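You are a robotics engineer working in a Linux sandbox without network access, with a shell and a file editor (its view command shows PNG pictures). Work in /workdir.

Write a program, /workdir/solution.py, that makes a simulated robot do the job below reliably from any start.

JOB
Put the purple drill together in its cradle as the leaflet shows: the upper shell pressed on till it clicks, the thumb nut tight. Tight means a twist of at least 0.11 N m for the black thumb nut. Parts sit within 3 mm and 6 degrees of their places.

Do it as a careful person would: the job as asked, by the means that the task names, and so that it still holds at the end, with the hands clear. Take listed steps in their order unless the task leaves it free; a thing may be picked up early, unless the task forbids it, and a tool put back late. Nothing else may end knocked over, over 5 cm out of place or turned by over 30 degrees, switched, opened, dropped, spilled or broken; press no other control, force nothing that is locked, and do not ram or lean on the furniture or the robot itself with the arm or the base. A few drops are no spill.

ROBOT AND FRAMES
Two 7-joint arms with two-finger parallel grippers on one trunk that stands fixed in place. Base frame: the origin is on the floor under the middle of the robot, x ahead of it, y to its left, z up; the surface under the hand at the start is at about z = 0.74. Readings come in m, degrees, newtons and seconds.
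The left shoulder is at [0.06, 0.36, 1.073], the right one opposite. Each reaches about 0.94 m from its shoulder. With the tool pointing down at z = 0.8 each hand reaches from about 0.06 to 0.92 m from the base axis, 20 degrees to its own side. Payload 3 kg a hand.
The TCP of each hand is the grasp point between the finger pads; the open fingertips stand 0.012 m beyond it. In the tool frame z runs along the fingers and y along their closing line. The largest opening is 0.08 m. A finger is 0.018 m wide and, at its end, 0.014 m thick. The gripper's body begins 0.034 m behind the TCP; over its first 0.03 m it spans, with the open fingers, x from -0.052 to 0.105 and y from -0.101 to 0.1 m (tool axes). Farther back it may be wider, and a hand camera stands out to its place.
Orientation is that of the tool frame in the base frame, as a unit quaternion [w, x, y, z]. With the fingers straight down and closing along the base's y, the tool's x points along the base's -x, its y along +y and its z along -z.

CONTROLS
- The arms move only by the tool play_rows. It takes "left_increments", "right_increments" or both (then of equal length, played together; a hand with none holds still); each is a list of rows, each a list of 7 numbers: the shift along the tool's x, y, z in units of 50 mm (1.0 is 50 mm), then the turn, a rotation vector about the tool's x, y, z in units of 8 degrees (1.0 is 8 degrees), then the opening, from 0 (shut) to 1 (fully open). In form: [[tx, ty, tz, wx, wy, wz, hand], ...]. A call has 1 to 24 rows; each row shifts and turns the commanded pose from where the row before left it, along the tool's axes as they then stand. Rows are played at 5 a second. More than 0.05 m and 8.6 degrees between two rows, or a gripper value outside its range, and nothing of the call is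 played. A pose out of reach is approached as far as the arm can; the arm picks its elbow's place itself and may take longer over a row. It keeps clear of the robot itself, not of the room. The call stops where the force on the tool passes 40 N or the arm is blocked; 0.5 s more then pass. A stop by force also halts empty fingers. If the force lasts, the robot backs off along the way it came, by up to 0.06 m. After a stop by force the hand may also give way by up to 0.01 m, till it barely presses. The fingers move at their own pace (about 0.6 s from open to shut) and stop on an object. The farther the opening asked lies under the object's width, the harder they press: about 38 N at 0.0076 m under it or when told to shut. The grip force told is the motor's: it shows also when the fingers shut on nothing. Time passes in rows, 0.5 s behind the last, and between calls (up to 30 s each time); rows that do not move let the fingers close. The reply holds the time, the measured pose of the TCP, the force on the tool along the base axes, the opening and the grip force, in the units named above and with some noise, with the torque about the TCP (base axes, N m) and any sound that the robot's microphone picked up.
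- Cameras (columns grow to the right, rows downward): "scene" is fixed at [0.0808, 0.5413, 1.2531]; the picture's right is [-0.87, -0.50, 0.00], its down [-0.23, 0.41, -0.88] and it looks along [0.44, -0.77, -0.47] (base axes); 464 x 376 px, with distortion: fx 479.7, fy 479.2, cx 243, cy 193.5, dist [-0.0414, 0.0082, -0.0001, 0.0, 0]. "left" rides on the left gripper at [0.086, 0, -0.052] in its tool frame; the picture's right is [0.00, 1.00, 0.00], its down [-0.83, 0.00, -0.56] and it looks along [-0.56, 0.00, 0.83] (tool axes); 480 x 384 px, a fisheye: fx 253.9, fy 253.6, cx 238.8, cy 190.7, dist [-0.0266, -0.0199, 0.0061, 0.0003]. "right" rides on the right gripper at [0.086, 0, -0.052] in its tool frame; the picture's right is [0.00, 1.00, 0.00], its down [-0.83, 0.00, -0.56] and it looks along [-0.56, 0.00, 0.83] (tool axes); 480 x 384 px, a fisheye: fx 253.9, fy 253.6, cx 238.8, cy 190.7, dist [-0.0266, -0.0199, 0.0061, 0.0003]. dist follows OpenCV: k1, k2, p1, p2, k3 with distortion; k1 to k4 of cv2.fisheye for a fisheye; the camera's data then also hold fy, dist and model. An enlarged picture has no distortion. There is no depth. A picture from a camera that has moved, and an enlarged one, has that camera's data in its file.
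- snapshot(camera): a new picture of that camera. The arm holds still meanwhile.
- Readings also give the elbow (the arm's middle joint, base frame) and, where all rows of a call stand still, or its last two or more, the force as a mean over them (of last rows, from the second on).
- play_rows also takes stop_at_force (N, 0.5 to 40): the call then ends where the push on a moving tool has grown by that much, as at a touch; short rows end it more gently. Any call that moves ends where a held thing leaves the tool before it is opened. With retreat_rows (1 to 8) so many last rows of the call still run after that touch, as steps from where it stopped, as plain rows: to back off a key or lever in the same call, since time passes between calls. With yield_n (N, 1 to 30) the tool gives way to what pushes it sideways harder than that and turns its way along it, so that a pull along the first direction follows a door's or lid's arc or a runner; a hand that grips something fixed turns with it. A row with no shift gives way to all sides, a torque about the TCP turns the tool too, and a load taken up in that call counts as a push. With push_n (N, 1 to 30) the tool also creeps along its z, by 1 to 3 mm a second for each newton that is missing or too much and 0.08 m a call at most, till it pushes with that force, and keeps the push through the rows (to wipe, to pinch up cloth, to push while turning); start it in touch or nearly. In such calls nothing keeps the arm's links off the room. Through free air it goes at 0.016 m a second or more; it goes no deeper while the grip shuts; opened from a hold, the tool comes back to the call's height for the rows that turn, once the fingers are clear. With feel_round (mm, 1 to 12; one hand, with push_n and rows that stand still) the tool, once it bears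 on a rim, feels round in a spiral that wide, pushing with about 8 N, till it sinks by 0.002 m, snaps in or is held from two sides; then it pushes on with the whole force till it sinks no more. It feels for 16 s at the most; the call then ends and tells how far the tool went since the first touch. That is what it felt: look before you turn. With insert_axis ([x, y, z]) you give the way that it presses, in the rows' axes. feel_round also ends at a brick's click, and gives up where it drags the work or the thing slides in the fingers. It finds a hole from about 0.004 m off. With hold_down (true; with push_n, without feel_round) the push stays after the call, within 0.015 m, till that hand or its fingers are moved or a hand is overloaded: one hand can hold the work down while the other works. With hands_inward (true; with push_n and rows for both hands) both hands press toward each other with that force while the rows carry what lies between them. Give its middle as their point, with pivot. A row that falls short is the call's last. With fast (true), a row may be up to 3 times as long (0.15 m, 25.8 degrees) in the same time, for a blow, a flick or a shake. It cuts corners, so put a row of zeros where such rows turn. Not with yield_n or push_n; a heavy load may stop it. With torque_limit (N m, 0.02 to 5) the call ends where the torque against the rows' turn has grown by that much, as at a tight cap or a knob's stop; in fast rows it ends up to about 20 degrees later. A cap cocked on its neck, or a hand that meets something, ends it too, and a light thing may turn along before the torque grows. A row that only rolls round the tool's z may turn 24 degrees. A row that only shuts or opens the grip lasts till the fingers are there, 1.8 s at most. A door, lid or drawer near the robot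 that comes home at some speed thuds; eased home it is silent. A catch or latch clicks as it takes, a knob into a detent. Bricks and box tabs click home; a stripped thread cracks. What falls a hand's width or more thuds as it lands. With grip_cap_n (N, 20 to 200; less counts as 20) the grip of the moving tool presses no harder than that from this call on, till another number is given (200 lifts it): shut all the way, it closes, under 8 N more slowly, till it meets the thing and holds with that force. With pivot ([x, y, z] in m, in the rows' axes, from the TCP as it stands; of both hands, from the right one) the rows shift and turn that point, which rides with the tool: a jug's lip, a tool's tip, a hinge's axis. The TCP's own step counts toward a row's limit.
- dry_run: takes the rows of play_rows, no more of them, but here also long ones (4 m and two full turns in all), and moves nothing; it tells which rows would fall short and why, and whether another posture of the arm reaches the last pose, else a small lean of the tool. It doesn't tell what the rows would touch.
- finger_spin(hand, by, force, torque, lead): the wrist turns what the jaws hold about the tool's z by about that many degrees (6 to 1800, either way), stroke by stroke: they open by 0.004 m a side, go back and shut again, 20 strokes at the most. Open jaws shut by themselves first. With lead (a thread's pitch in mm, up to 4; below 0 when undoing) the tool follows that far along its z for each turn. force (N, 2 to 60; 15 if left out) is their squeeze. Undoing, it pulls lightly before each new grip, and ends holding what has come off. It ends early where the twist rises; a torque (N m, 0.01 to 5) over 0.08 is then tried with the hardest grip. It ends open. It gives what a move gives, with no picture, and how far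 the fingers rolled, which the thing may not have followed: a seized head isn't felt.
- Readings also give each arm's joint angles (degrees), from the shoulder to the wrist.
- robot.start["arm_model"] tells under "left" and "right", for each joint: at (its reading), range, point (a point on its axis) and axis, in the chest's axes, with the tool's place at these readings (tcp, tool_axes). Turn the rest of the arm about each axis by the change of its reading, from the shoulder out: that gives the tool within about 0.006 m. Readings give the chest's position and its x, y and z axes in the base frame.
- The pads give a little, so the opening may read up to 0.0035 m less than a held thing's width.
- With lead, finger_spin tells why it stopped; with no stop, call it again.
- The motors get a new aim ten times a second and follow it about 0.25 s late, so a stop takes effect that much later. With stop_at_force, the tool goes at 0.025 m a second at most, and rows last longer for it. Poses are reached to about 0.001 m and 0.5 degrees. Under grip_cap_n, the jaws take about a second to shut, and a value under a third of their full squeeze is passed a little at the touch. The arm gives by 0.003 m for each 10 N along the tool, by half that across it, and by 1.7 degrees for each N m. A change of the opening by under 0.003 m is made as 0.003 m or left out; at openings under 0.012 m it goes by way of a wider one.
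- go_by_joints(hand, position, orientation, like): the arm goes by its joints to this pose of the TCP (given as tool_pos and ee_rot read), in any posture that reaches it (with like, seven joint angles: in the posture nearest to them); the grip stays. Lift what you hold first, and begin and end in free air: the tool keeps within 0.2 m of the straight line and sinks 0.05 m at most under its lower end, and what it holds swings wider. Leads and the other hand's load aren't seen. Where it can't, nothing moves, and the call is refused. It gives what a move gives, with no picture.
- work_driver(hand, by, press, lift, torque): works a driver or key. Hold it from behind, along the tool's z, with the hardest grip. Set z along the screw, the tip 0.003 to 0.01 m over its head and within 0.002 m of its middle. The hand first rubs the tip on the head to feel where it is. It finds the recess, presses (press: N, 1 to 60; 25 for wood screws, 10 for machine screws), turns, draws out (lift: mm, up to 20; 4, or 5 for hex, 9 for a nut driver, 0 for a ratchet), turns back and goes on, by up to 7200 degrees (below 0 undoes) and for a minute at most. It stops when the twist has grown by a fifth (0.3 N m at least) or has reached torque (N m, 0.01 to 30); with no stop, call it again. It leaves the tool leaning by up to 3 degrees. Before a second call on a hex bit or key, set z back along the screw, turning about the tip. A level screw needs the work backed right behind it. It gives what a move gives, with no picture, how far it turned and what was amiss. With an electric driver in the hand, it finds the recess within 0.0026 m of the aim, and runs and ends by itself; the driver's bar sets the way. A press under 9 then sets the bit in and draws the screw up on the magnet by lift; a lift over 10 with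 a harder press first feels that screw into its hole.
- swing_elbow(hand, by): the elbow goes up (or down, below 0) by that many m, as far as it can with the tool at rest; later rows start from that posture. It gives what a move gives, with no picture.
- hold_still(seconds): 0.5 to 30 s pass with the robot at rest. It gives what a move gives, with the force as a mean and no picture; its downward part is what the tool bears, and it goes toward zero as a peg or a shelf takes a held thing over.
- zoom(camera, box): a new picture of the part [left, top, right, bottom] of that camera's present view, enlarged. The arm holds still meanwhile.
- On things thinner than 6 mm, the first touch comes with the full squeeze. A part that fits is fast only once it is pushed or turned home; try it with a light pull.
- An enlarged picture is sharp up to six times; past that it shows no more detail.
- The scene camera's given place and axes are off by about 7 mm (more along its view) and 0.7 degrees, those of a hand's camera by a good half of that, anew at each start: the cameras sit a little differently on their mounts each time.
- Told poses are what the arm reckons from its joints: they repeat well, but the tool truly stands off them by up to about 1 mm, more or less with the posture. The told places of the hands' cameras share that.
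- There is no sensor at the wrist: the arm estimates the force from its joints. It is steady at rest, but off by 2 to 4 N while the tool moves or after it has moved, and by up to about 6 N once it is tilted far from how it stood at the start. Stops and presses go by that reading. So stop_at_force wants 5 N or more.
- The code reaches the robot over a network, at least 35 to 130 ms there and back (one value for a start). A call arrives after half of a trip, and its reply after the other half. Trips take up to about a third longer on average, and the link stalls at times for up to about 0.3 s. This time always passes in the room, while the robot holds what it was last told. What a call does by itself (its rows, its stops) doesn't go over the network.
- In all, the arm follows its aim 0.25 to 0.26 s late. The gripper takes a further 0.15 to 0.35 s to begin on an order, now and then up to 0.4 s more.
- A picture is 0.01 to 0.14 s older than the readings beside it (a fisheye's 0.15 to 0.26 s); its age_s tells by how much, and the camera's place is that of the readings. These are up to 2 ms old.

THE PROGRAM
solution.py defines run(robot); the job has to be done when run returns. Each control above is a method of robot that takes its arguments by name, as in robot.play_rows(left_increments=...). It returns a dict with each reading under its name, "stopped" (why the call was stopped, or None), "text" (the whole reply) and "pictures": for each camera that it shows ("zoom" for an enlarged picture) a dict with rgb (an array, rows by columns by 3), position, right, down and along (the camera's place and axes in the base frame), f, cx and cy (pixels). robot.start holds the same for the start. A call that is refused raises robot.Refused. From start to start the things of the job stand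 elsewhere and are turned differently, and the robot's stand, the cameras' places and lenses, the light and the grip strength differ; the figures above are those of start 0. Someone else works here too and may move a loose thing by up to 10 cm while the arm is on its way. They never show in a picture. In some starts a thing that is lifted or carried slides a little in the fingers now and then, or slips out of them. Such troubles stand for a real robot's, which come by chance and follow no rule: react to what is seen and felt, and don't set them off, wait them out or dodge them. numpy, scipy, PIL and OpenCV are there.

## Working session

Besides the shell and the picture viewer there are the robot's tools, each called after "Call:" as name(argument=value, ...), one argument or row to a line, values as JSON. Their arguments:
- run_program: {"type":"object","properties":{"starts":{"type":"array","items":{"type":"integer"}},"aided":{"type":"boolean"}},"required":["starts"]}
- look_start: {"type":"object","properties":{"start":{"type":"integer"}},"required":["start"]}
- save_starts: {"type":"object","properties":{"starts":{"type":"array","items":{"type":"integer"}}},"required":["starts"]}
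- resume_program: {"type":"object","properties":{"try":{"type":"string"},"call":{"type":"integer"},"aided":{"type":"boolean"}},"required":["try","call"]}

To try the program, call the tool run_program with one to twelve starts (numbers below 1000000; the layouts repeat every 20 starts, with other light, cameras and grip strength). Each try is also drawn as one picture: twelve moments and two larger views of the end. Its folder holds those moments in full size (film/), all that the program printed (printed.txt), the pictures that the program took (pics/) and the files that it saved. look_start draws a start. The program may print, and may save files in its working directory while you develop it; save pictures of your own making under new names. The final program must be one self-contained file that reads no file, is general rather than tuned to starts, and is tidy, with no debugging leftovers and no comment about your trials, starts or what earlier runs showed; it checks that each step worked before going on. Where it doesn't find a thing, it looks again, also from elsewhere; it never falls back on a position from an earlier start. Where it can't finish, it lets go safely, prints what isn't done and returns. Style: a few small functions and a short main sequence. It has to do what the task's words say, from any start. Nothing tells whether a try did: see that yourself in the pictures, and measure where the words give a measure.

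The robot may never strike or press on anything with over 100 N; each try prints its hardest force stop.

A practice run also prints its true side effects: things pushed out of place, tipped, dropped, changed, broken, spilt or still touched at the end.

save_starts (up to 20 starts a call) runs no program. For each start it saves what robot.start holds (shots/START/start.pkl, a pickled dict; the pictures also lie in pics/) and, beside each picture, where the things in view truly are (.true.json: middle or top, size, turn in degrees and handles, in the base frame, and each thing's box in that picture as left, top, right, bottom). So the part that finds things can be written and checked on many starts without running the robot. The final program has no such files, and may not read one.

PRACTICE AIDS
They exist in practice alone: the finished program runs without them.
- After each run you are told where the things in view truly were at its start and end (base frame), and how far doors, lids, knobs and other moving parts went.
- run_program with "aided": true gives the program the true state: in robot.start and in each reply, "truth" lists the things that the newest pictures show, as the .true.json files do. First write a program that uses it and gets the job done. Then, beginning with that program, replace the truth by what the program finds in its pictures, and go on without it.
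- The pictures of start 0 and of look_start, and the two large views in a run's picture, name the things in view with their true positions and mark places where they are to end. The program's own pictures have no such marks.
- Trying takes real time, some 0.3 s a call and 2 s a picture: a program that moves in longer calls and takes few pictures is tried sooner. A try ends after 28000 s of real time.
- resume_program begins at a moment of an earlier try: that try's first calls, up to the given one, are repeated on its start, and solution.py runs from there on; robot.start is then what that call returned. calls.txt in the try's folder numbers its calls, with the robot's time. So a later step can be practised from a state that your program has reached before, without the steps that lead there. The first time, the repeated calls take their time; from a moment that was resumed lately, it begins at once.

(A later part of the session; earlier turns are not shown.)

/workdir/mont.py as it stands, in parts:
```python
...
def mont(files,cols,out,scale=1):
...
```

```bash
cd /workdir && ./sm 034; cat lg2; cat lg3; grep -n "STOP\|!!" runs/034_start132/log.txt | cut -c1-260
```

```text
== 034_start120 #363 hold40 SLID [ 0.  -0.3  2.3 -0.2 -1.2  0.4] direction slider shift 1.95 | #425 inspect48 speed board [ 0.1 -1.4  2.1 -1.8  0.6  0.8] 0.73 NOTSIT | #430 touch | #556 touch | #670 hold83 SLID [-0.3 -0.   1.5 -0.   1.8 -0.3] bit holder shift 2.16 | END 767 1120s
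== 034_start122 #147 the right arm was stopped: the held thing left the tool | FOUND gearbox tilt 0 upset False | #254 hold22 SLID [-0.5 -0.2 -1.2 -1.5 -0.1  0.5] motor shift 1.35 | #393 touch | FOUND contact block tilt 0 upset False | #499 touch | #545 hold66 SLID [-0.2 -0.1  0.7  0.  -2.7 -0. ] upper shell shift 3.35 | END 691 1142s
== 034_start123 #209 plan left cost 74 pitch 6 roll -18 w 36 open 44 lift 17 seat  | #383 inspect42 speed board [ 0.2 -3.3  4.4 -3.3 -0.  -0.1] 0.74 NOTSIT | #388 touch | END 663 1064s
== 034_start126 #152 hold9 SLID [-0.6  0.1  0.3 -0.1  4.5 -0.1] gearbox shift 2.71 | #257 hold23 SLID [ 0.6  0.1  1.   0.1 -3.5  0.1] trigger switch shift 1.81 | #355 touch | #360 inspect38 speed board [ 0.2 -0.7  2.1 -2.1  0.8  0.2] 0.84 NOTSIT | #365 touch | END 644 986s
== 034_start127 #388 inspect42 speed board [ 0.3 -2.1  2.2 -2.   0.3  0.1] 0.83 NOTSIT | #396 touch | #473 inspect55 work light [ 0.7 -1.   0.2  0.6 -5.3 -0.2] 0.79 NOTSIT | #477 touch | FOUND contact block tilt 0 upset False | END 716 1073s
== 034_start129 FOUND trigger switch tilt 0 upset False | #405 inspect45 speed board [ 1.3 -2.2  2.8 -2.3 -0.2  0.6] 0.77 NOTSIT | #410 touch | #527 touch | #535 touch | #543 touch | #555 touch | #571 touch | END 780 1125s
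== 034_start130 #433 inspect49 speed board [ 0.7 -2.5  2.6 -1.9  0.3  0.3] 0.77 NOTSIT | #438 touch | END 721 1099s
== 034_start132 #125 plan right cost 42 pitch 24 roll 9 w 0 open 0 lift 0 drag  | FOUND work light tilt 0 upset False | #162 plan right cost 47 pitch -24 roll -9 w 0 open 0 lift 0 drag  | FOUND work light tilt 28 upset True | #190 plan right cost 31 pitch 3 roll -19 w 0 open 0 lift 0 drag  | #200 the fingers did not meet the work light | FOUND work light tilt 28 upset True | #225 plan right cost 31 pitch -4 roll 5 w 0 open 0 lift 0 drag  | FOUND work light tilt 29 upset True | #255 plan right cost 26 pitch -5 roll -22 w 0 open 0 lift 0 drag  | FOUND work light tilt 0 upset False | #410 plan left cost 73 pitch 18 roll -12 w 36 open 48 lift 14 seat  | #628 touch | #635 touch | #644 touch | #653 touch | #756 touch | #759 hold77 SLID [-0.2  0.1  0.2  0.1  2.3 -0.4] upper shell shift 2.2 | #881 hold93 SLID [ 5.2 -0.2 -6.7  0.  16.5 -0.1] thumb nut shift 3.67 | #889 inspect94 thumb nut [ 0.2 -0.1  0.2  3.5  4.8  0. ] 0.13 NOTSIT | #889 the thumb nut is not seen in its seat | FOUND thumb nut tilt 53 upset True | FOUND thumb nut tilt 0 upset False | END 1042 1662s
== 034_start135 #135 the gearbox is not where it was | FOUND gearbox tilt 0 upset False | #584 touch | #729 touch | END 772 1219s
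== 034_start136 FOUND trigger switch tilt 0 upset False | #377 plan right cost 74 pitch -24 roll 0 w 40 open 52 lift 0 set down  | #644 touch | #715 inspect93 thumb nut [ 2.6 -0.2  1.7 -0.1 -0.6 -0.2] 0.55 NOTSIT | END 729 1091s
== 034_start138 #125 plan right cost 55 pitch -24 roll 0 w 0 open 0 lift 0 drag  | FOUND work light tilt 0 upset False | #324 touch | END 713 1177s
== 034_start139 #125 plan right cost 73 pitch -36 roll 0 w 0 open 0 lift 0 drag  | FOUND gearbox tilt 0 upset False | #324 hold28 SLID [ 0.3 -0.1  5.6 -0.5 -1.7 -0.2] trigger switch shift 5.03 | FOUND bit holder tilt 0 upset False | END 730 1241s
#!/bin/bash
# lg2 RUN_start from to : compact log
awk -v a=$2 -v b=$3 '{ if (match($0,/#[0-9]+/)) n=substr($0,RSTART+1,RLENGTH-1)+0; if (n>=a && n<=b) print }' runs/$1/log.txt | grep -v "settle\|search\|let_go\|locate\|STOP: None\| find \|fit[0-9]* .* moved\|held vs\| same \| recover\|\] place\|\] take\|\] set_down\|\] put_in" | sed 's/^ *//; s/  */ /g; s/\[ /[/g; s/-0\. /0 /g; s/ 0\. / 0 /g' | uniq | cut -c1-${4:-190}
#!/bin/bash
awk -v a=$2 -v b=$3 '{ if (match($0,/#[0-9]+/)) n=substr($0,RSTART+1,RLENGTH-1)+0; if (n>=a && n<=b) print }' runs/$1/log.txt | grep -v "settle\|search\|let_go\|locate\|STOP: None\| find \| recover\|\] take\|\] set_down\|\] put_in\|CHECKP" | sed 's/^ *//; s/  */ /g; s/\[ /[/g; s/-0\. /0 /g; s/ 0\. / 0 /g; s/play_rows {.stop_at_force.: \([0-9]*\)} STOP.*F \[/touch\1 F [/; /hold[0-9]/s/ \[0\.[0-9., ]*\] op/ op/; /sight[0-9]/s/\] \[\(0\.[0-9]*\)[0-9., ]*\]/] \1/' | uniq | cut -c1-${4:-150}
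34:    #133 play_rows {'stop_at_force': 6} STOP: the force on the tool changed by as much as was asked; the commanded p F [1.3, 0.3, -1.6] pos [0.8761, -0.1394, 0.7764] op 0.0 []
35:    #134 play_rows {'stop_at_force': 6} STOP: the force on the tool changed by as much as was asked; the commanded p F [2.3, 0.5, -3.5] pos [0.8761, -0.1404, 0.7764] op 0.0 []
36:    #136 play_rows {'stop_at_force': 15} STOP: None F [1.3, -0.5, -1.8] pos [0.8135, -0.1597, 0.7738] op 0.0 []
52:    #167 play_rows {'stop_at_force': 6} STOP: the force on the tool changed by as much as was asked; the commanded p F [0.9, 1.2, -1.1] pos [0.8778, -0.1415, 0.7764] op 0.0 []
53:    #168 play_rows {'stop_at_force': 6} STOP: the force on the tool changed by as much as was asked; the commanded p F [0.8, -0.5, -1.4] pos [0.8781, -0.1411, 0.7764] op 0.0 []
54:    #170 play_rows {'stop_at_force': 15} STOP: None F [2.3, 0.5, -2.5] pos [0.8237, -0.1789, 0.7744] op 0.0 []
67:    #200 play_rows {'stop_at_force': 6} STOP: None F [2.6, -1.7, 4.3] pos [0.8724, -0.1445, 0.7787] op 0.0 []
68:    !! Mishap the fingers did not meet the work light
69:  !! Mishap the fingers did not meet the work light
84:    #232 play_rows {'stop_at_force': 6} STOP: the force on the tool changed by as much as was asked; the commanded p F [2.2, -1.3, -0.4] pos [0.8767, -0.1404, 0.7795] op 0.0 []
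85:    #233 play_rows {'stop_at_force': 6} STOP: the force on the tool changed by as much as was asked; the commanded p F [2.3, -0.8, -1.5] pos [0.8765, -0.1406, 0.7793] op 0.0 []
86:    #235 play_rows {'stop_at_force': 15} STOP: None F [0.6, -0.4, -0.3] pos [0.8432, -0.1638, 0.7771] op 0.0 []
99:    #263 play_rows {'stop_at_force': 6} STOP: the force on the tool changed by as much as was asked; the commanded p F [2.0, -0.4, -1.1] pos [0.8697, -0.135, 0.7787] op 0.0 []
100:    #264 play_rows {'stop_at_force': 6} STOP: the force on the tool changed by as much as was asked; the commanded p F [0.5, -2.4, -2.0] pos [0.8697, -0.135, 0.7787] op 0.0 []
101:    #266 play_rows {'stop_at_force': 15} STOP: None F [0.2, 0.1, 2.3] pos [0.8375, -0.1592, 0.7772] op 0.0 []
118:    #300 play_rows {'stop_at_force': 9} STOP: None F [2.4, 0.6, -1.6] pos [0.8912, -0.3266, 0.7673] op 0.0547 []
126:    #316 play_rows {'stop_at_force': 8} STOP: None F [2.0, -1.5, -7.9] pos [0.5203, 0.057, 0.7682] op 0.0437 []
137:      #345 play_rows {'stop_at_force': 9} STOP: None F [2.1, -0.5, -1.6] pos [0.5199, 0.0543, 0.7671] op 0.0547 []
145:    #364 play_rows {'stop_at_force': 7} STOP: None F [2.0, -0.5, -6.0] pos [0.8391, -0.086, 0.7904] op 0.043 []
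158:    #381 play_rows {'stop_at_force': 9} STOP: None F [2.7, -0.4, -1.6] pos [0.7457, -0.1606, 0.7642] op 0.049 []
166:    #401 play_rows {'stop_at_force': 8} STOP: None F [0.4, 0.7, -4.6] pos [0.679, -0.1583, 0.765] op 0.0355 []
177:      #427 play_rows {'stop_at_force': 9} STOP: None F [-0.3, 0.0, 2.7] pos [0.6755, -0.1559, 0.7661] op 0.048 []
185:    #454 play_rows {'stop_at_force': 7} STOP: None F [-0.5, 0.2, 0.1] pos [0.838, 0.0248, 0.8009] op 0.035 []
200:      #480 play_rows {'stop_at_force': 9} STOP: None F [1.5, -2.0, -2.2] pos [0.6862, -0.3135, 0.7645] op 0.0444 []
208:    #499 play_rows {'stop_at_force': 7} STOP: None F [1.5, -0.7, -1.4] pos [0.785, 0.0003, 0.7963] op 0.0312 []
223:      #523 play_rows {'stop_at_force': 9} STOP: None F [1.4, 1.4, -1.1] pos [0.5615, -0.0884, 0.797] op 0.0262 []
231:    #538 play_rows {'stop_at_force': 7} STOP: None F [3.2, 1.9, -3.4] pos [0.8057, -0.004, 0.8097] op 0.0132 []
246:      #565 play_rows {'stop_at_force': 9} STOP: None F [1.9, -0.9, -2.6] pos [0.5869, -0.1749, 0.7666] op 0.0322 []
254:    #591 play_rows {'stop_at_force': 7} STOP: None F [3.3, 2.2, -1.6] pos [0.7389, 0.0141, 0.7946] op 0.0192 []
269:      #613 play_rows {'stop_at_force': 9} STOP: None F [1.0, 0.0, -1.5] pos [0.8255, -0.1637, 0.7624] op 0.03 []
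277:    #628 play_rows {'stop_at_force': 7} STOP: the force on the tool changed by as much as was asked; the commanded p F [-1.0, -0.1, -2.4] pos [0.6923, -0.0224, 0.8006] op 0.017 []
280:    #635 play_rows {'stop_at_force': 7} STOP: the force on the tool changed by as much as was asked; the commanded p F [1.2, -1.9, -0.4] pos [0.6925, -0.023, 0.8009] op 0.017 []
283:    #644 play_rows {'stop_at_force': 7} STOP: the force on the tool changed by as much as was asked; the commanded p F [1.0, -0.9, -1.5] pos [0.6943, -0.0226, 0.8018] op 0.017 []
286:    #653 play_rows {'stop_at_force': 7} STOP: the force on the tool changed by as much as was asked; the commanded p F [1.1, -0.3, -2.2] pos [0.6925, -0.0218, 0.8006] op 0.017 []
289:    #658 play_rows {'stop_at_force': 7} STOP: None F [-0.8, 0.1, -2.1] pos [0.6922, -0.0231, 0.7949] op 0.017 []
304:      #680 play_rows {'stop_at_force': 9} STOP: None F [2.3, -0.6, -0.1] pos [0.5063, -0.2426, 0.7683] op 0.0322 []
312:    #706 play_rows {'stop_at_force': 7} STOP: None F [2.4, 0.6, 0.3] pos [0.6888, 0.0099, 0.796] op 0.0187 []
327:      #731 play_rows {'stop_at_force': 9} STOP: None F [-0.6, 1.3, 1.6] pos [0.7108, 0.1793, 0.7558] op 0.0559 []
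335:    #756 play_rows {'stop_at_force': 7} STOP: the force on the tool changed by as much as was asked; the commanded p F [1.3, -0.4, -0.2] pos [0.7493, 0.0128, 0.8226] op 0.043 []
338:    #771 play_rows {'stop_at_force': 7} STOP: None F [0.1, -0.5, 1.1] pos [0.7486, 0.0129, 0.8006] op 0.043 []
339:    #772 play_rows {'stop_at_force': 7} STOP: None F [0.2, -1.4, 0.2] pos [0.7484, 0.0129, 0.7989] op 0.043 []
346:    #785 play_rows {'stop_at_force': 30} STOP: None F [-10.0, -7.3, 18.9] pos [0.7809, -0.0016, 0.8132] op 0.0 []
349:    #792 play_rows {'stop_at_force': 37} STOP: the force on the tool passed its limit at 40 N (the readings are from  F [-0.8, 0.3, 5.3] pos [0.7809, -0.0018, 0.8121] op 0.0 ['heard: snap']
361:      #821 play_rows {'stop_at_force': 9} STOP: None F [2.1, -2.1, -2.4] pos [0.8377, -0.42, 0.754] op 0.0269 []
369:    #846 play_rows {'stop_at_force': 7} STOP: None F [1.6, -1.8, 1.8] pos [0.6924, -0.0005, 0.8138] op 0.0173 []
384:      #868 play_rows {'stop_at_force': 9} STOP: None F [1.0, -0.1, -1.8] pos [0.6357, -0.0164, 0.7591] op 0.0283 []
392:    #884 play_rows {'stop_at_force': 11} STOP: None F [4.8, 3.7, 0.6] pos [0.6936, 0.0479, 0.835] op 0.0221 []
396:    !! Mishap the thumb nut is not seen in its seat
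397:  !! Mishap the thumb nut is not seen in its seat
412:    #924 play_rows {'stop_at_force': 9} STOP: None F [0.8, -0.7, 1.1] pos [0.6998, 0.2089, 0.7586] op 0.03 []
420:    #937 play_rows {'stop_at_force': 8} STOP: None F [0.1, 0.2, 1.7] pos [0.6011, 0.1974, 0.7595] op 0.0218 []
439:      #982 play_rows {'stop_at_force': 9} STOP: None F [-0.2, 0.1, 1.8] pos [0.6004, 0.1992, 0.7596] op 0.0341 []
447:    #1007 play_rows {'stop_at_force': 11} STOP: None F [0.3, 0.1, -0.6] pos [0.6919, 0.0424, 0.8372] op 0.0221 []
455:  #1019 finger_spin {'hand': 'right', 'by': 900, 'force': 15, 'torque': 0.18, 'lead': 0.8} STOP: None F [0.9, -1.2, -1.1] pos [0.6923, 0.0429, 0.8353] op 0.0355 []
459:  #1024 finger_spin {'hand': 'right', 'by': 900, 'force': 15, 'torque': 0.18, 'lead': 0.8} STOP: None F [4.1, 0.8, -1.7] pos [0.6923, 0.0423, 0.8327] op 0.0355 []
463:  #1030 finger_spin {'hand': 'right', 'by': 900, 'force': 15, 'torque': 0.18, 'lead': 0.8} STOP: the twist at the wrist rose to the torque asked for F [0.9, 0.6, -1.9] pos [0.6922, 0.0425, 0.833] op 0.0353 []
```

```bash
cd /workdir && ./lg3 034_start132 120 290 200; echo ......; ./lg3 034_start132 855 945 200
```

```text
spot work light [868.5 -132. 749.8 0 0. -144.4] 
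plan right cost 42 pitch 24 roll 9 w 0 open 0 lift 0 drag goal [806.5 -151.7 749.8 0 0. -144.4]
#125 [356s] drag work light
#133 touch6 F [1.3, 0.3, -1.6] pos [0.8761, -0.1394, 0.7764] op 0.0 []
#134 touch6 F [2.3, 0.5, -3.5] pos [0.8761, -0.1404, 0.7764] op 0.0 []
#156 recognise3 [872.4 -130.4 749.8 2.7 1.2 -145.2] [0.68]
FOUND work light [872.4 -130.4 749.8 0 0. -145.2] tilt 0 upset False 
spot work light [872. -130.7 749.8 0 0. -145.5] 
plan right cost 47 pitch -24 roll -9 w 0 open 0 lift 0 drag goal [818.5 -167.5 749.8 0 0. -145.5]
#162 [490s] drag work light
#167 touch6 F [0.9, 1.2, -1.1] pos [0.8778, -0.1415, 0.7764] op 0.0 []
#168 touch6 F [0.8, -0.5, -1.4] pos [0.8781, -0.1411, 0.7764] op 0.0 []
#190 recognise4 [868.2 -132.9 751.7 35.8 11.5 -141.3] [0.75]
FOUND work light [868.2 -132.9 751.7 35.8 11.5 -141.3] tilt 28 upset True 
plan right cost 31 pitch 3 roll -19 w 0 open 0 lift 0 drag goal [835.4 -155.8 751.7 35.8 11.5 -141.3]
#190 [562s] drag work light
!! Mishap the fingers did not meet the work light
#206 [578s] place gearbox
#225 recognise5 [868.3 -132.8 751.4 35.5 11.2 -141.3] [0.77]
FOUND work light [868.3 -132.8 751.4 35.5 11.2 -141.3] tilt 28 upset True 
plan right cost 31 pitch -4 roll 5 w 0 open 0 lift 0 drag goal [835.5 -155.7 751.4 35.5 11.2 -141.3]
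#225 [629s] drag work light
#232 touch6 F [2.2, -1.3, -0.4] pos [0.8767, -0.1404, 0.7795] op 0.0 []
#233 touch6 F [2.3, -0.8, -1.5] pos [0.8765, -0.1406, 0.7793] op 0.0 []
#255 recognise6 [868.1 -133.1 752.2 -46.1 145.4 13.2] [0.69]
FOUND work light [868.1 -133.1 752.2 35.5 12.8 -141. ] tilt 29 upset True 
plan right cost 26 pitch -5 roll -22 w 0 open 0 lift 0 drag goal [835.5 -156.3 752.2 35.5 12.8 -141. ]
#255 [691s] drag work light
#263 touch6 F [2.0, -0.4, -1.1] pos [0.8697, -0.135, 0.7787] op 0.0 []
#264 touch6 F [0.5, -2.4, -2.0] pos [0.8697, -0.135, 0.7787] op 0.0 []
#285 recognise7 [835.2 -157. 749.5 0.7 -0.9 34.7] [0.76]
FOUND work light [835.2 -157. 749.8 0 0 34.7] tilt 0 upset False 
......
spot thumb nut [639.8 -16.5 748.8 0 0 96. ] 
plan right cost 32 pitch 12 roll 0 w 22 open 27 lift 0 seat goal [692.2 42.5 821.6 0 0.1 165. ]
#861 fit88 LOWER_SHELL moved [0.2 -0.1 0.1 0 0 0.1] merit 0.44
#866 sight89 [0.6 -0.3 0 0 0 1.6] 0.47 
#871 fit90 NUT moved [0 0.6 0.4 0.2 0.1 0.2] merit 0.49
#874 fit91 NUT moved [-0.1 0.4 0.1 0.2 0.1 0.8] merit 0.48
#874 fit92 NUT moved [0.1 2.1 0.7 0.6 -0.1 0.1] merit 0.54
held vs plan [0.2 1.4 1.1 0.3 0.2 0.7] opening 22.1 
#881 hold93 SLID [5.2 -0.2 -6.7 0 16.5 -0.1] thumb nut shift 3.67 op 22.1 ratio 0.97
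lowered [0. -1.2 6.8 -0.1 0 0. ] lift 0
#889 inspect94 thumb nut [0.2 -0.1 0.2 3.5 4.8 0 ] 0.13 NOTSIT 
!! Mishap the thumb nut is not seen in its seat
#895 [1386s] place thumb nut
#914 recognise95 [700. 202.9 750.6 -44.9 -41.9 -101. ] [0.49]
FOUND thumb nut [700. 202.9 750.6 -44.9 -41.9 -101. ] tilt 53 upset True 
plan left cost 5 pitch -47 roll 0 w 22 open 30 lift 0 set down goal [600. 200. 748.9 0.6 1.1 -60. ]
#922 sight96 [-0.4 -0.8 0.9 0.3 0 0.2] 0.69 
#927 fit97 NUT moved [-0.5 -0.3 0.3 -2.3 3.3 1.7] merit 0.60
#930 fit98 NUT moved [0.3 -0.3 -0.2 0.4 -1.9 -0.1] merit 0.39
#930 fit99 NUT moved [0.1 0 -0.2 -0.5 0.6 0.1] merit 0.39
held vs plan [-0.3 -0.2 -0.1 -2.1 1.5 1.4] opening 21.8 
#936 hold100 same [0. -0.2 0.2 -0.3 -2.1 -0.2] thumb nut shift 0.25 op 21.8 ratio 1.77
```

```bash
cd /workdir && cat src/z_dev.py pic.py; ls runs/034_start132 runs/034_start132/pics | head -30
```

```text
# ======== development wrapper (not part of the final program)
import time as _t, pickle as _pk, functools as _ft, traceback as _tb
_L=open('log.txt','w'); _S=dict(n=0,truth={},depth=0,bench=None,t0=_t.time(),k=0)
np.set_printoptions(precision=1,suppress=True,linewidth=200)
def _log(*a): print('  '*_S['depth']+' '.join(str(x) for x in a),file=_L,flush=True)
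_KEY={'gearbox':('drill gearbox',(0,0,0)),'motor':('drill motor',(0,0,0)),'trigger switch':('trigger switch',(14,0,0)),'direction slider':('direction slider',(0,0,0)),'speed board':('speed control board',(0,0,0)),'work light':('work light',(5,0,0)),'contact block':('contact block',(0,-7.5,0)),'upper shell':('upper drill shell',(0,0,14.5)),'bit holder':('bit holder',(0,0,0)),'thumb nut':('black thumb nut',(0,0,0))}
def _p(pose): return None if pose is None else unframe(pose)
def _tr(part,pose):
    k,o=_KEY[part.name]; t=_S['truth'].get(k)
    if t is None or pose is None: return ''
    return f"err {moved(pose,np.array(o,float))-1000*np.array(t['centre'])} yaw {(np.degrees(np.arctan2(pose[1,0],pose[0,0]))-t['yaw']+180)%360-180:.1f} tilt {t['tilt']}"
class _Rb:
    def __init__(s,r): s.r=r; s.start=r.start; s.Refused=r.Refused
    def __getattr__(s,name):
        f=getattr(s.r,name)
        def g(**k):
            _S['n']+=1; rep=f(**k)
            if rep.get('truth'):
                tr=rep['truth']; tr=tr['things'] if isinstance(tr,dict) else tr
                _S['truth'].update({t['name']:t for t in tr})
            o={a:b for a,b in k.items() if 'increments' not in a and a not in('seconds','camera','box','insert_axis') and name!='swing_elbow'}
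            extra=[l for l in rep['text'].split('\n') if any(w in l.lower() for w in('heard',))]
            if rep['stopped'] or (o and name!='dry_run') or extra:
                sd='left' if 'left_increments' in k or k.get('hand')=='left' else 'right'
                _log(f"#{_S['n']}",name,o,'STOP:',rep['stopped'] and rep['stopped'].split('): ')[-1][:70],'F',rep.get(sd+'_wrist_force'),'pos',rep.get(sd+'_tool_pos'),'op',rep.get(sd+'_opening'),extra)
                if 'feel_round' in k or name=='finger_spin': _log('    TEXT',' | '.join(l for l in rep['text'].split('\n') if not l.startswith(('left_','right_','chest','clock')))[:600])
            return rep
        return g
def _wrap(name,after=None,owner=None):
    f=getattr(owner,name) if owner else globals()[name]
    def g(*a,**k):
        if not after: _log(f"#{_S['n']} [{_t.time()-_S['t0']:.0f}s]",name,*[x.name for x in a if isinstance(x,Part)]); _S['depth']+=1
        try: r=f(*a,**k)
        except Mishap as e:
            if not after: _log('!!',type(e).__name__,e)
            raise
        finally:
            if not after: _S['depth']-=1
        if after: after(r,*a,**k)
        return r
    setattr(owner,name,g) if owner else globals().__setitem__(name,g)
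def _overlay(view,shape,poses):
    im=np.clip(view.image,0,255).astype(np.uint8)[:,:,::-1].copy()
    for p,c in zip(poses,[(255,255,0),(0,0,255)]):
        P,_=shape.edges_from(moved(inv(p),view.pose[:3,3]))
        for u in np.round(view.pixels(moved(p,P))).astype(int):
            if (u>=0).all() and u[0]<im.shape[1] and u[1]<im.shape[0]: im[u[1],u[0]]=c
    return im
def _fit(r,shape,pose,views,slack,*a,**k):
    _S.setdefault('fits',[]).append(r); _S['view']=views[-1]
    if slack is ON_TABLE or slack is ANY_HEIGHT or _S.get('quiet'): return
    nm=[n for n,v in globals().items() if v is shape][0]; _S['k']+=1
    _log(f"#{_S['n']} fit{_S['k']}",nm,'moved',unframe(inv(pose)@r[0]),f'merit {r[1]:.2f}')
    cv2.imwrite(f"fit{_S['k']:03d}.jpg",_overlay(views[-1],shape,[r[0]]),[1,92])
def _search(r,shape,*a,**k):
    nm=[n for n,v in globals().items() if v is shape][0]
    _log(f"#{_S['n']} search",nm,[(round(float(m),2),_p(p)[[0,1,5]]) for m,p in r[:3]])
def _desc(p):
    z=p.grip[:3,:3].T@[0,0,-1]
    return f'{p.arm.side} cost {p.cost:.0f} pitch {np.degrees(np.arcsin(z[0])):.0f} roll {np.degrees(np.arcsin(z[1])):.0f} w {p.width:.0f} open {p.opening or 0:.0f} lift {p.lift} {p.action} goal {_p(p.goal)}'
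def _quiet(name,owner):
    f=getattr(owner,name)
    def g(*a,**k):
        _S['quiet']=True
        try: return f(*a,**k)
        finally: _S['quiet']=False
    setattr(owner,name,g)
_wrap('fit',_fit); _wrap('search',_search); _quiet('calibrate',Bench)
_wrap('spot',lambda r,b,part,*a,**k:_log('spot',part.name,_p(r),_tr(part,r)),Bench)
_wrap('calibrate',lambda r,b,arm:_log('cal',arm.side,np.round(unframe(arm.camera_error),2).tolist(),np.round(unframe(arm.shell),2).tolist()),Bench)
_wrap('choose',lambda r,*a,**k:_log('plan',_desc(r)))
_wrap('settle',lambda r,arm,goal,*a,**k:_log(f"#{_S['n']} settle",unframe(inv(goal)@arm.pose)),Arm)
_wrap('take',lambda r,b,part,plan:_log('held vs plan',unframe(plan.grip@plan.arm.held),'opening',plan.arm.opening,_tr(part,part.pose)))
def _insp(b,arm,part):
    _S['quiet']=True; _S['fits']=[]
    try: _in(b,arm,part)
    finally:
        _S['quiet']=False
        F=_S['fits']; _S['k']+=1; v=_S['view']; seat=arm.shell@frame(*part.seat)
        _log(f"#{_S['n']} inspect{_S['k']}",part.name,unframe(inv(seat)@part.pose),round(float(max(f[1] for f in F)),2),'' if sits(part,arm.shell,part.proud) else 'NOTSIT',_tr(part,part.pose))
        cv2.imwrite(f"fit{_S['k']:03d}.jpg",_overlay(v,part.shape,[part.pose]),[1,92])
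_in=inspect; inspect=_insp
_wrap('raise_elbow',lambda r,arm:r or _log('FLIPPED',arm.reply[arm.side+'_joint angles']),Arm)
_wrap('lower',lambda r,b,part,plan:_log('lowered',unframe(inv(plan.goal)@plan.arm.pose@plan.arm.held),'lift',plan.lift))
for _n in 'place take put_in set_down drag let_go recover press press_shut tighten withdraw'.split(): _wrap(_n)
_wrap('locate',None,Bench); _wrap('unwind',None,Arm)
_mh=measure_hold
def measure_hold(b,arm):
    was=arm.seemed; _S['quiet']=True; _S['fits']=[]
    try: r=_mh(b,arm)
    finally: _S['quiet']=False
    F=_S['fits']; _S['k']+=1; v=_S['view']; best=max(F,key=lambda f:f[1]+0.02*(f is F[0]))
    _log(f"#{_S['n']} hold{_S['k']}",('same' if arm.seemed is was else 'SLID') if r else 'SLID UNKNOWN',unframe(inv(v.tool)@best[0]@inv(was)),arm.load.name,'shift',round(float(seen_shift(arm.load.shape,v.tool@was,best[0],v,b.solids(arm.load))),2),[round(float(f[1]),2) for f in F],'op',round(arm.opening,1),'ratio',round(float(best[1]/arm.plainness),2))
    cv2.imwrite(f"fit{_S['k']:03d}.jpg",_overlay(v,arm.load.shape,[v.tool@arm.seemed]),[1,92]); return r
_sg=sight
def sight(b,arm,part):
    was=part.pose; _S['quiet']=True; _S['fits']=[]
    try: return _sg(b,arm,part)
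    finally:
        _S['quiet']=False; F=_S['fits']; _S['k']+=1; best=max(F,key=lambda f:f[1]+0.02*(f is F[0]))
        _log(f"#{_S['n']} sight{_S['k']}",unframe(inv(was)@best[0]),[round(float(f[1]),2) for f in F],_tr(part,best[0]))
        cv2.imwrite(f"fit{_S['k']:03d}.jpg",_overlay(_S['view'],part.shape,[best[0]]),[1,92])
_rg=recognise
def recognise(shape,rests,charts,others,guesses=()):
    _S['quiet']=True; _S['fits']=[]
    try: r=_rg(shape,rests,charts,others,guesses)
    finally: _S['quiet']=False
    R=r; r=R[0] if R else None
    _S['k']+=1; m=[f[1] for f in _S['fits'] if f[0] is r]
    _log(f"#{_S['n']} recognise{_S['k']}",_p(r),np.round(m,2).tolist())
    ims=[cv2.resize(_overlay(c.view,shape,[] if r is None else [r]),(400,400)) for c in charts]
    cv2.imwrite(f"fit{_S['k']:03d}.jpg",np.hstack(ims),[1,92]); return R
_wrap('identify',lambda r,b,part,*a:_log('FOUND' if r else 'not here',part.name,_p(part.pose),'tilt',part.pose is not None and round(tilt_of(part.pose)),'upset',part.upset,_tr(part,part.pose)),Bench)
_wrap('find',None,Bench)
def _save(r,b,*a):
    st=dict(n=_S['n'],b={k:v for k,v in vars(b).items() if k not in('robot','arms','parts')},parts=[{k:v for k,v in vars(p).items() if k not in ('shape','grips','seat','entry','drop','turns','name','tried_grips')} for p in b.parts],
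            arms=[{k:v for k,v in vars(a).items() if k not in('robot','reply','load')} for a in b.arms])
    _pk.dump(st,open(f"state{_S['n']:04d}.pkl",'wb')); _log('CHECKPOINT',_S['n'])
_wrap('place',_save); _wrap('explore',_save,Bench)
def _restore(robot,path):
    st=_pk.load(open(path,'rb')); b=Bench.__new__(Bench); vars(b).update(st['b']); b.robot=robot; b.parts=drill_parts(); b.arms=[]
    for p,v in zip(b.parts,st['parts']): vars(p).update(v)
    for v in st['arms']:
        a=Arm.__new__(Arm); vars(a).update(v); a.robot=robot; a.load=None; b.arms.append(a)
    _S['n']=st['n']; return b
_run=run
def run(robot):
    try: (globals().get('_resume') or _run)(_Rb(robot))
    except Exception: _log(_tb.format_exc()); print(_tb.format_exc()[-600:])
    _log('END',_S['n'],f"{_t.time()-_S['t0']:.0f}s")
import glob,sys
def pic(run,call):
    "file of the zoom picture taken at this call of a run folder"
    d=glob.glob(f'/workdir/runs/{run}')[0]
    calls=[int(l.split()[0]) for l in open(d+'/calls.txt') if l.split()[-1]=='zoom']
    files=sorted(glob.glob(d+'/pics/*_zoom.png'),key=lambda f:int(f.split('/')[-1].split('_')[0]))
    k=max(i for i,c in enumerate(calls) if c<=call)
    return files[k]
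if __name__=='__main__':
    from mont import mont
    fs=[pic(sys.argv[1],int(c)) for c in sys.argv[2:]]; print(fs); mont(fs,min(3,len(fs)),'/workdir/tmp/m.png',1)
runs/034_start132:
calls.txt
film
film.png
fit001.jpg
fit002.jpg
fit003.jpg
fit004.jpg
fit005.jpg
fit006.jpg
fit007.jpg
fit008.jpg
fit009.jpg
fit010.jpg
fit011.jpg
fit012.jpg
fit013.jpg
fit014.jpg
fit015.jpg
fit016.jpg
fit017.jpg
fit018.jpg
fit019.jpg
fit020.jpg
fit021.jpg
fit022.jpg
fit023.jpg
fit024.jpg
fit025.jpg
fit026.jpg
```

```bash
cd /workdir && cat mont.py; python - <<'E'
from mont import mont
d='/workdir/runs/034_start132/'
mont([d+f'fit{k:03d}.jpg' for k in (89,90,91,92,93,94)],3,'/workdir/tmp/m.png',1)
import cv2, numpy as np
cv2.imwrite('/workdir/tmp/m2.png',np.vstack([cv2.imread(d+f'fit{k:03d}.jpg') for k in (3,4,7)]))
E
grep -n "hold[0-9]*.*thumb nut" runs/03[34]*/log.txt | sed 's/runs.//; s/log.txt:[0-9]*: *//' | cut -c1-170
```

```text
import sys,cv2,numpy as np
def mont(files,cols,out,scale=1):
    ims=[cv2.imread(f) if isinstance(f,str) else f for f in files]
    h=max(i.shape[0] for i in ims);w=max(i.shape[1] for i in ims)
    rows=(len(ims)+cols-1)//cols
    M=np.zeros((rows*h,cols*w,3),np.uint8)
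    for k,i in enumerate(ims):
        M[k//cols*h:k//cols*h+i.shape[0],k%cols*w:k%cols*w+i.shape[1]]=i
    if scale!=1: M=cv2.resize(M,None,fx=scale,fy=scale,interpolation=cv2.INTER_CUBIC if scale>1 else cv2.INTER_AREA)
    cv2.imwrite(out,M)
if __name__=='__main__':
    mont(sys.argv[4:],int(sys.argv[2]),sys.argv[1],float(sys.argv[3]))
033_start101/#671 hold82 same [ 2.8  0.  -1.9 -0.4  2.   0. ] thumb nut shift 0.65 [0.49, 0.5, 0.5, 0.49, 0.34, 0.34, 0.35] op 22.1 ratio 0.88
033_start104/#728 hold88 same [ 1.4 -0.  -0.9  0.1  0.8 -0. ] thumb nut shift 0.33 [0.54, 0.54, 0.37, 0.54, 0.38, 0.54, 0.54] op 22.1 ratio 0.89
033_start105/#628 hold76 same [-0.3 -0.   0.2  0.1 -0.2  0. ] thumb nut shift 0.08 [0.61, 0.61, 0.61, 0.4, 0.6, 0.61, 0.61] op 21.5 ratio 1.09
033_start108/#706 hold80 same [ 2.5  0.  -1.5 -0.3  2.  -0.1] thumb nut shift 0.66 [0.5, 0.51, 0.51, 0.37, 0.33, 0.49, 0.29] op 22.0 ratio 0.9
033_start111/#230 hold11 same [ 1.7 -0.  -1.1  0.   1.2 -0.1] thumb nut shift 0.45 [0.6, 0.6, 0.6, 0.35, 0.59, 0.55, 0.44] op 21.7 ratio 0.89
033_start111/#820 hold93 same [ 2.1 -0.  -1.4  0.1  1.6  0. ] thumb nut shift 0.56 [0.52, 0.52, 0.52, 0.52, 0.28, 0.34, 0.33] op 21.3 ratio 0.91
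033_start112/#802 hold94 same [-1.  -0.2  0.6  0.  -0.2 -0. ] thumb nut shift 0.22 [0.56, 0.51, 0.43, 0.51, 0.51, 0.41, 0.4] op 21.9 ratio 0.99
033_start113/#752 hold103 same [-0.6 -0.   0.4  0.2 -0.5 -0. ] thumb nut shift 0.14 [0.51, 0.5, 0.52, 0.36, 0.31, 0.48, 0.28] op 21.9 ratio 0.85
033_start114/#673 hold86 same [-1.2 -0.   0.7  0.1 -0.7  0. ] thumb nut shift 0.23 [0.5, 0.5, 0.37, 0.49, 0.51, 0.36, 0.39] op 21.8 ratio 0.91
033_start116/#173 hold13 same [ 1.4  0.1 -0.9  0.1  0.5  0.1] thumb nut shift 0.29 [0.62, 0.62, 0.63, 0.62, 0.62, 0.62, 0.62] op 21.5 ratio 1.1
033_start116/#657 hold89 same [ 1.1  0.1 -0.6  0.1  0.4 -0. ] thumb nut shift 0.24 [0.5, 0.5, 0.5, 0.36, 0.29, 0.5, 0.51] op 22.2 ratio 0.97
033_start117/#733 hold90 same [-0.1  0.   0.1  0.1 -0.   0. ] thumb nut shift 0.02 [0.65, 0.66, 0.66, 0.68, 0.66, 0.32, 0.67] op 21.3 ratio 0.96
033_start118/#676 hold83 same [-1.1  0.   0.6 -0.2 -0.6  0.1] thumb nut shift 0.25 [0.53, 0.37, 0.53, 0.53, 0.32, 0.39, 0.34] op 22.1 ratio 0.98
033_start119/#740 hold88 same [-0.3  0.   0.2 -0.2 -0.1  0.1] thumb nut shift 0.1 [0.52, 0.52, 0.35, 0.52, 0.34, 0.3, 0.52] op 21.9 ratio 0.87
034_start120/#709 hold90 same [-0.9  0.   0.5  0.2 -0.5  0. ] thumb nut shift 0.21 [0.59, 0.59, 0.57, 0.59, 0.58, 0.32, 0.59] op 21.8 ratio 0.96
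034_start122/#639 hold81 same [-0.4 -0.1  0.3  0.2 -0.3  0. ] thumb nut shift 0.08 [0.55, 0.54, 0.51, 0.52, 0.36, 0.34, 0.41] op 21.8 ratio 0.91
034_start123/#618 hold78 same [-0.6  0.1  0.4  0.3 -0.4  0.1] thumb nut shift 0.13 [0.52, 0.51, 0.4, 0.52, 0.36, 0.27, 0.52] op 21.8 ratio 0.85
034_start126/#595 hold74 same [-0.7  0.   0.8  0.1 -0.5 -0. ] thumb nut shift 0.32 [0.56, 0.56, 0.54, 0.37, 0.3, 0.55, 0.55] op 21.5 ratio 0.91
034_start127/#671 hold85 same [ 1.8 -0.1 -1.2  0.2  1.3  0. ] thumb nut shift 0.4 [0.57, 0.58, 0.57, 0.59, 0.36, 0.35, 0.31] op 21.6 ratio 0.93
034_start129/#725 hold91 same [ 0.1  0.  -0.  -0.   0.1  0. ] thumb nut shift 0.06 [0.54, 0.54, 0.36, 0.51, 0.54, 0.32, 0.35] op 22.1 ratio 0.89
034_start130/#657 hold85 same [-0.7  0.   0.4  0.  -0.4  0. ] thumb nut shift 0.13 [0.5, 0.48, 0.47, 0.49, 0.49, 0.33, 0.39] op 21.9 ratio 0.91
034_start132/#881 hold93 SLID [ 5.2 -0.2 -6.7  0.  16.5 -0.1] thumb nut shift 3.67 [0.49, 0.52, 0.44, 0.36, 0.37, 0.39, 0.43] op 22.1 ratio 0.97
034_start132/#936 hold100 same [ 0.  -0.2  0.2 -0.3 -2.1 -0.2] thumb nut shift 0.25 [0.68, 0.7, 0.55, 0.67, 0.68, 0.7, 0.68] op 21.8 ratio 1.77
034_start132/#994 hold107 same [-1.   0.   0.6 -0.  -0.5  0. ] thumb nut shift 0.22 [0.47, 0.39, 0.44, 0.45, 0.36, 0.35, 0.25] op 22.1 ratio 0.88
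034_start135/#719 hold86 same [-1.1  0.   0.6 -0.  -0.6  0. ] thumb nut shift 0.24 [0.49, 0.48, 0.49, 0.46, 0.48, 0.33, 0.26] op 21.4 ratio 0.89
034_start135/#732 hold87 same [-1.6 -0.   0.9 -0.3  1.6  0. ] thumb nut shift 0.44 [0.47, 0.47, 0.46, 0.26, 0.32, 0.3, 0.26] op 21.4 ratio 0.85
034_start136/#174 hold13 same [ 0.2  0.1 -0.   0.1 -0.  -0. ] thumb nut shift 0.08 [0.52, 0.5, 0.52, 0.35, 0.36, 0.39, 0.3] op 21.8 ratio 0.92
034_start136/#679 hold89 same [-0.8 -0.   0.5  0.1 -0.7  0. ] thumb nut shift 0.19 [0.44, 0.34, 0.45, 0.45, 0.29, 0.45, 0.34] op 21.8 ratio 0.84
034_start138/#661 hold78 same [-0.8 -0.   0.4 -0.2 -0.5  0. ] thumb nut shift 0.19 [0.49, 0.46, 0.33, 0.49, 0.49, 0.32, 0.49] op 22.1 ratio 0.87
034_start139/#685 hold84 same [-1.  -0.   0.6 -0.  -0.6 -0. ] thumb nut shift 0.19 [0.52, 0.52, 0.52, 0.52, 0.33, 0.52, 0.35] op 21.8 ratio 0.87
```

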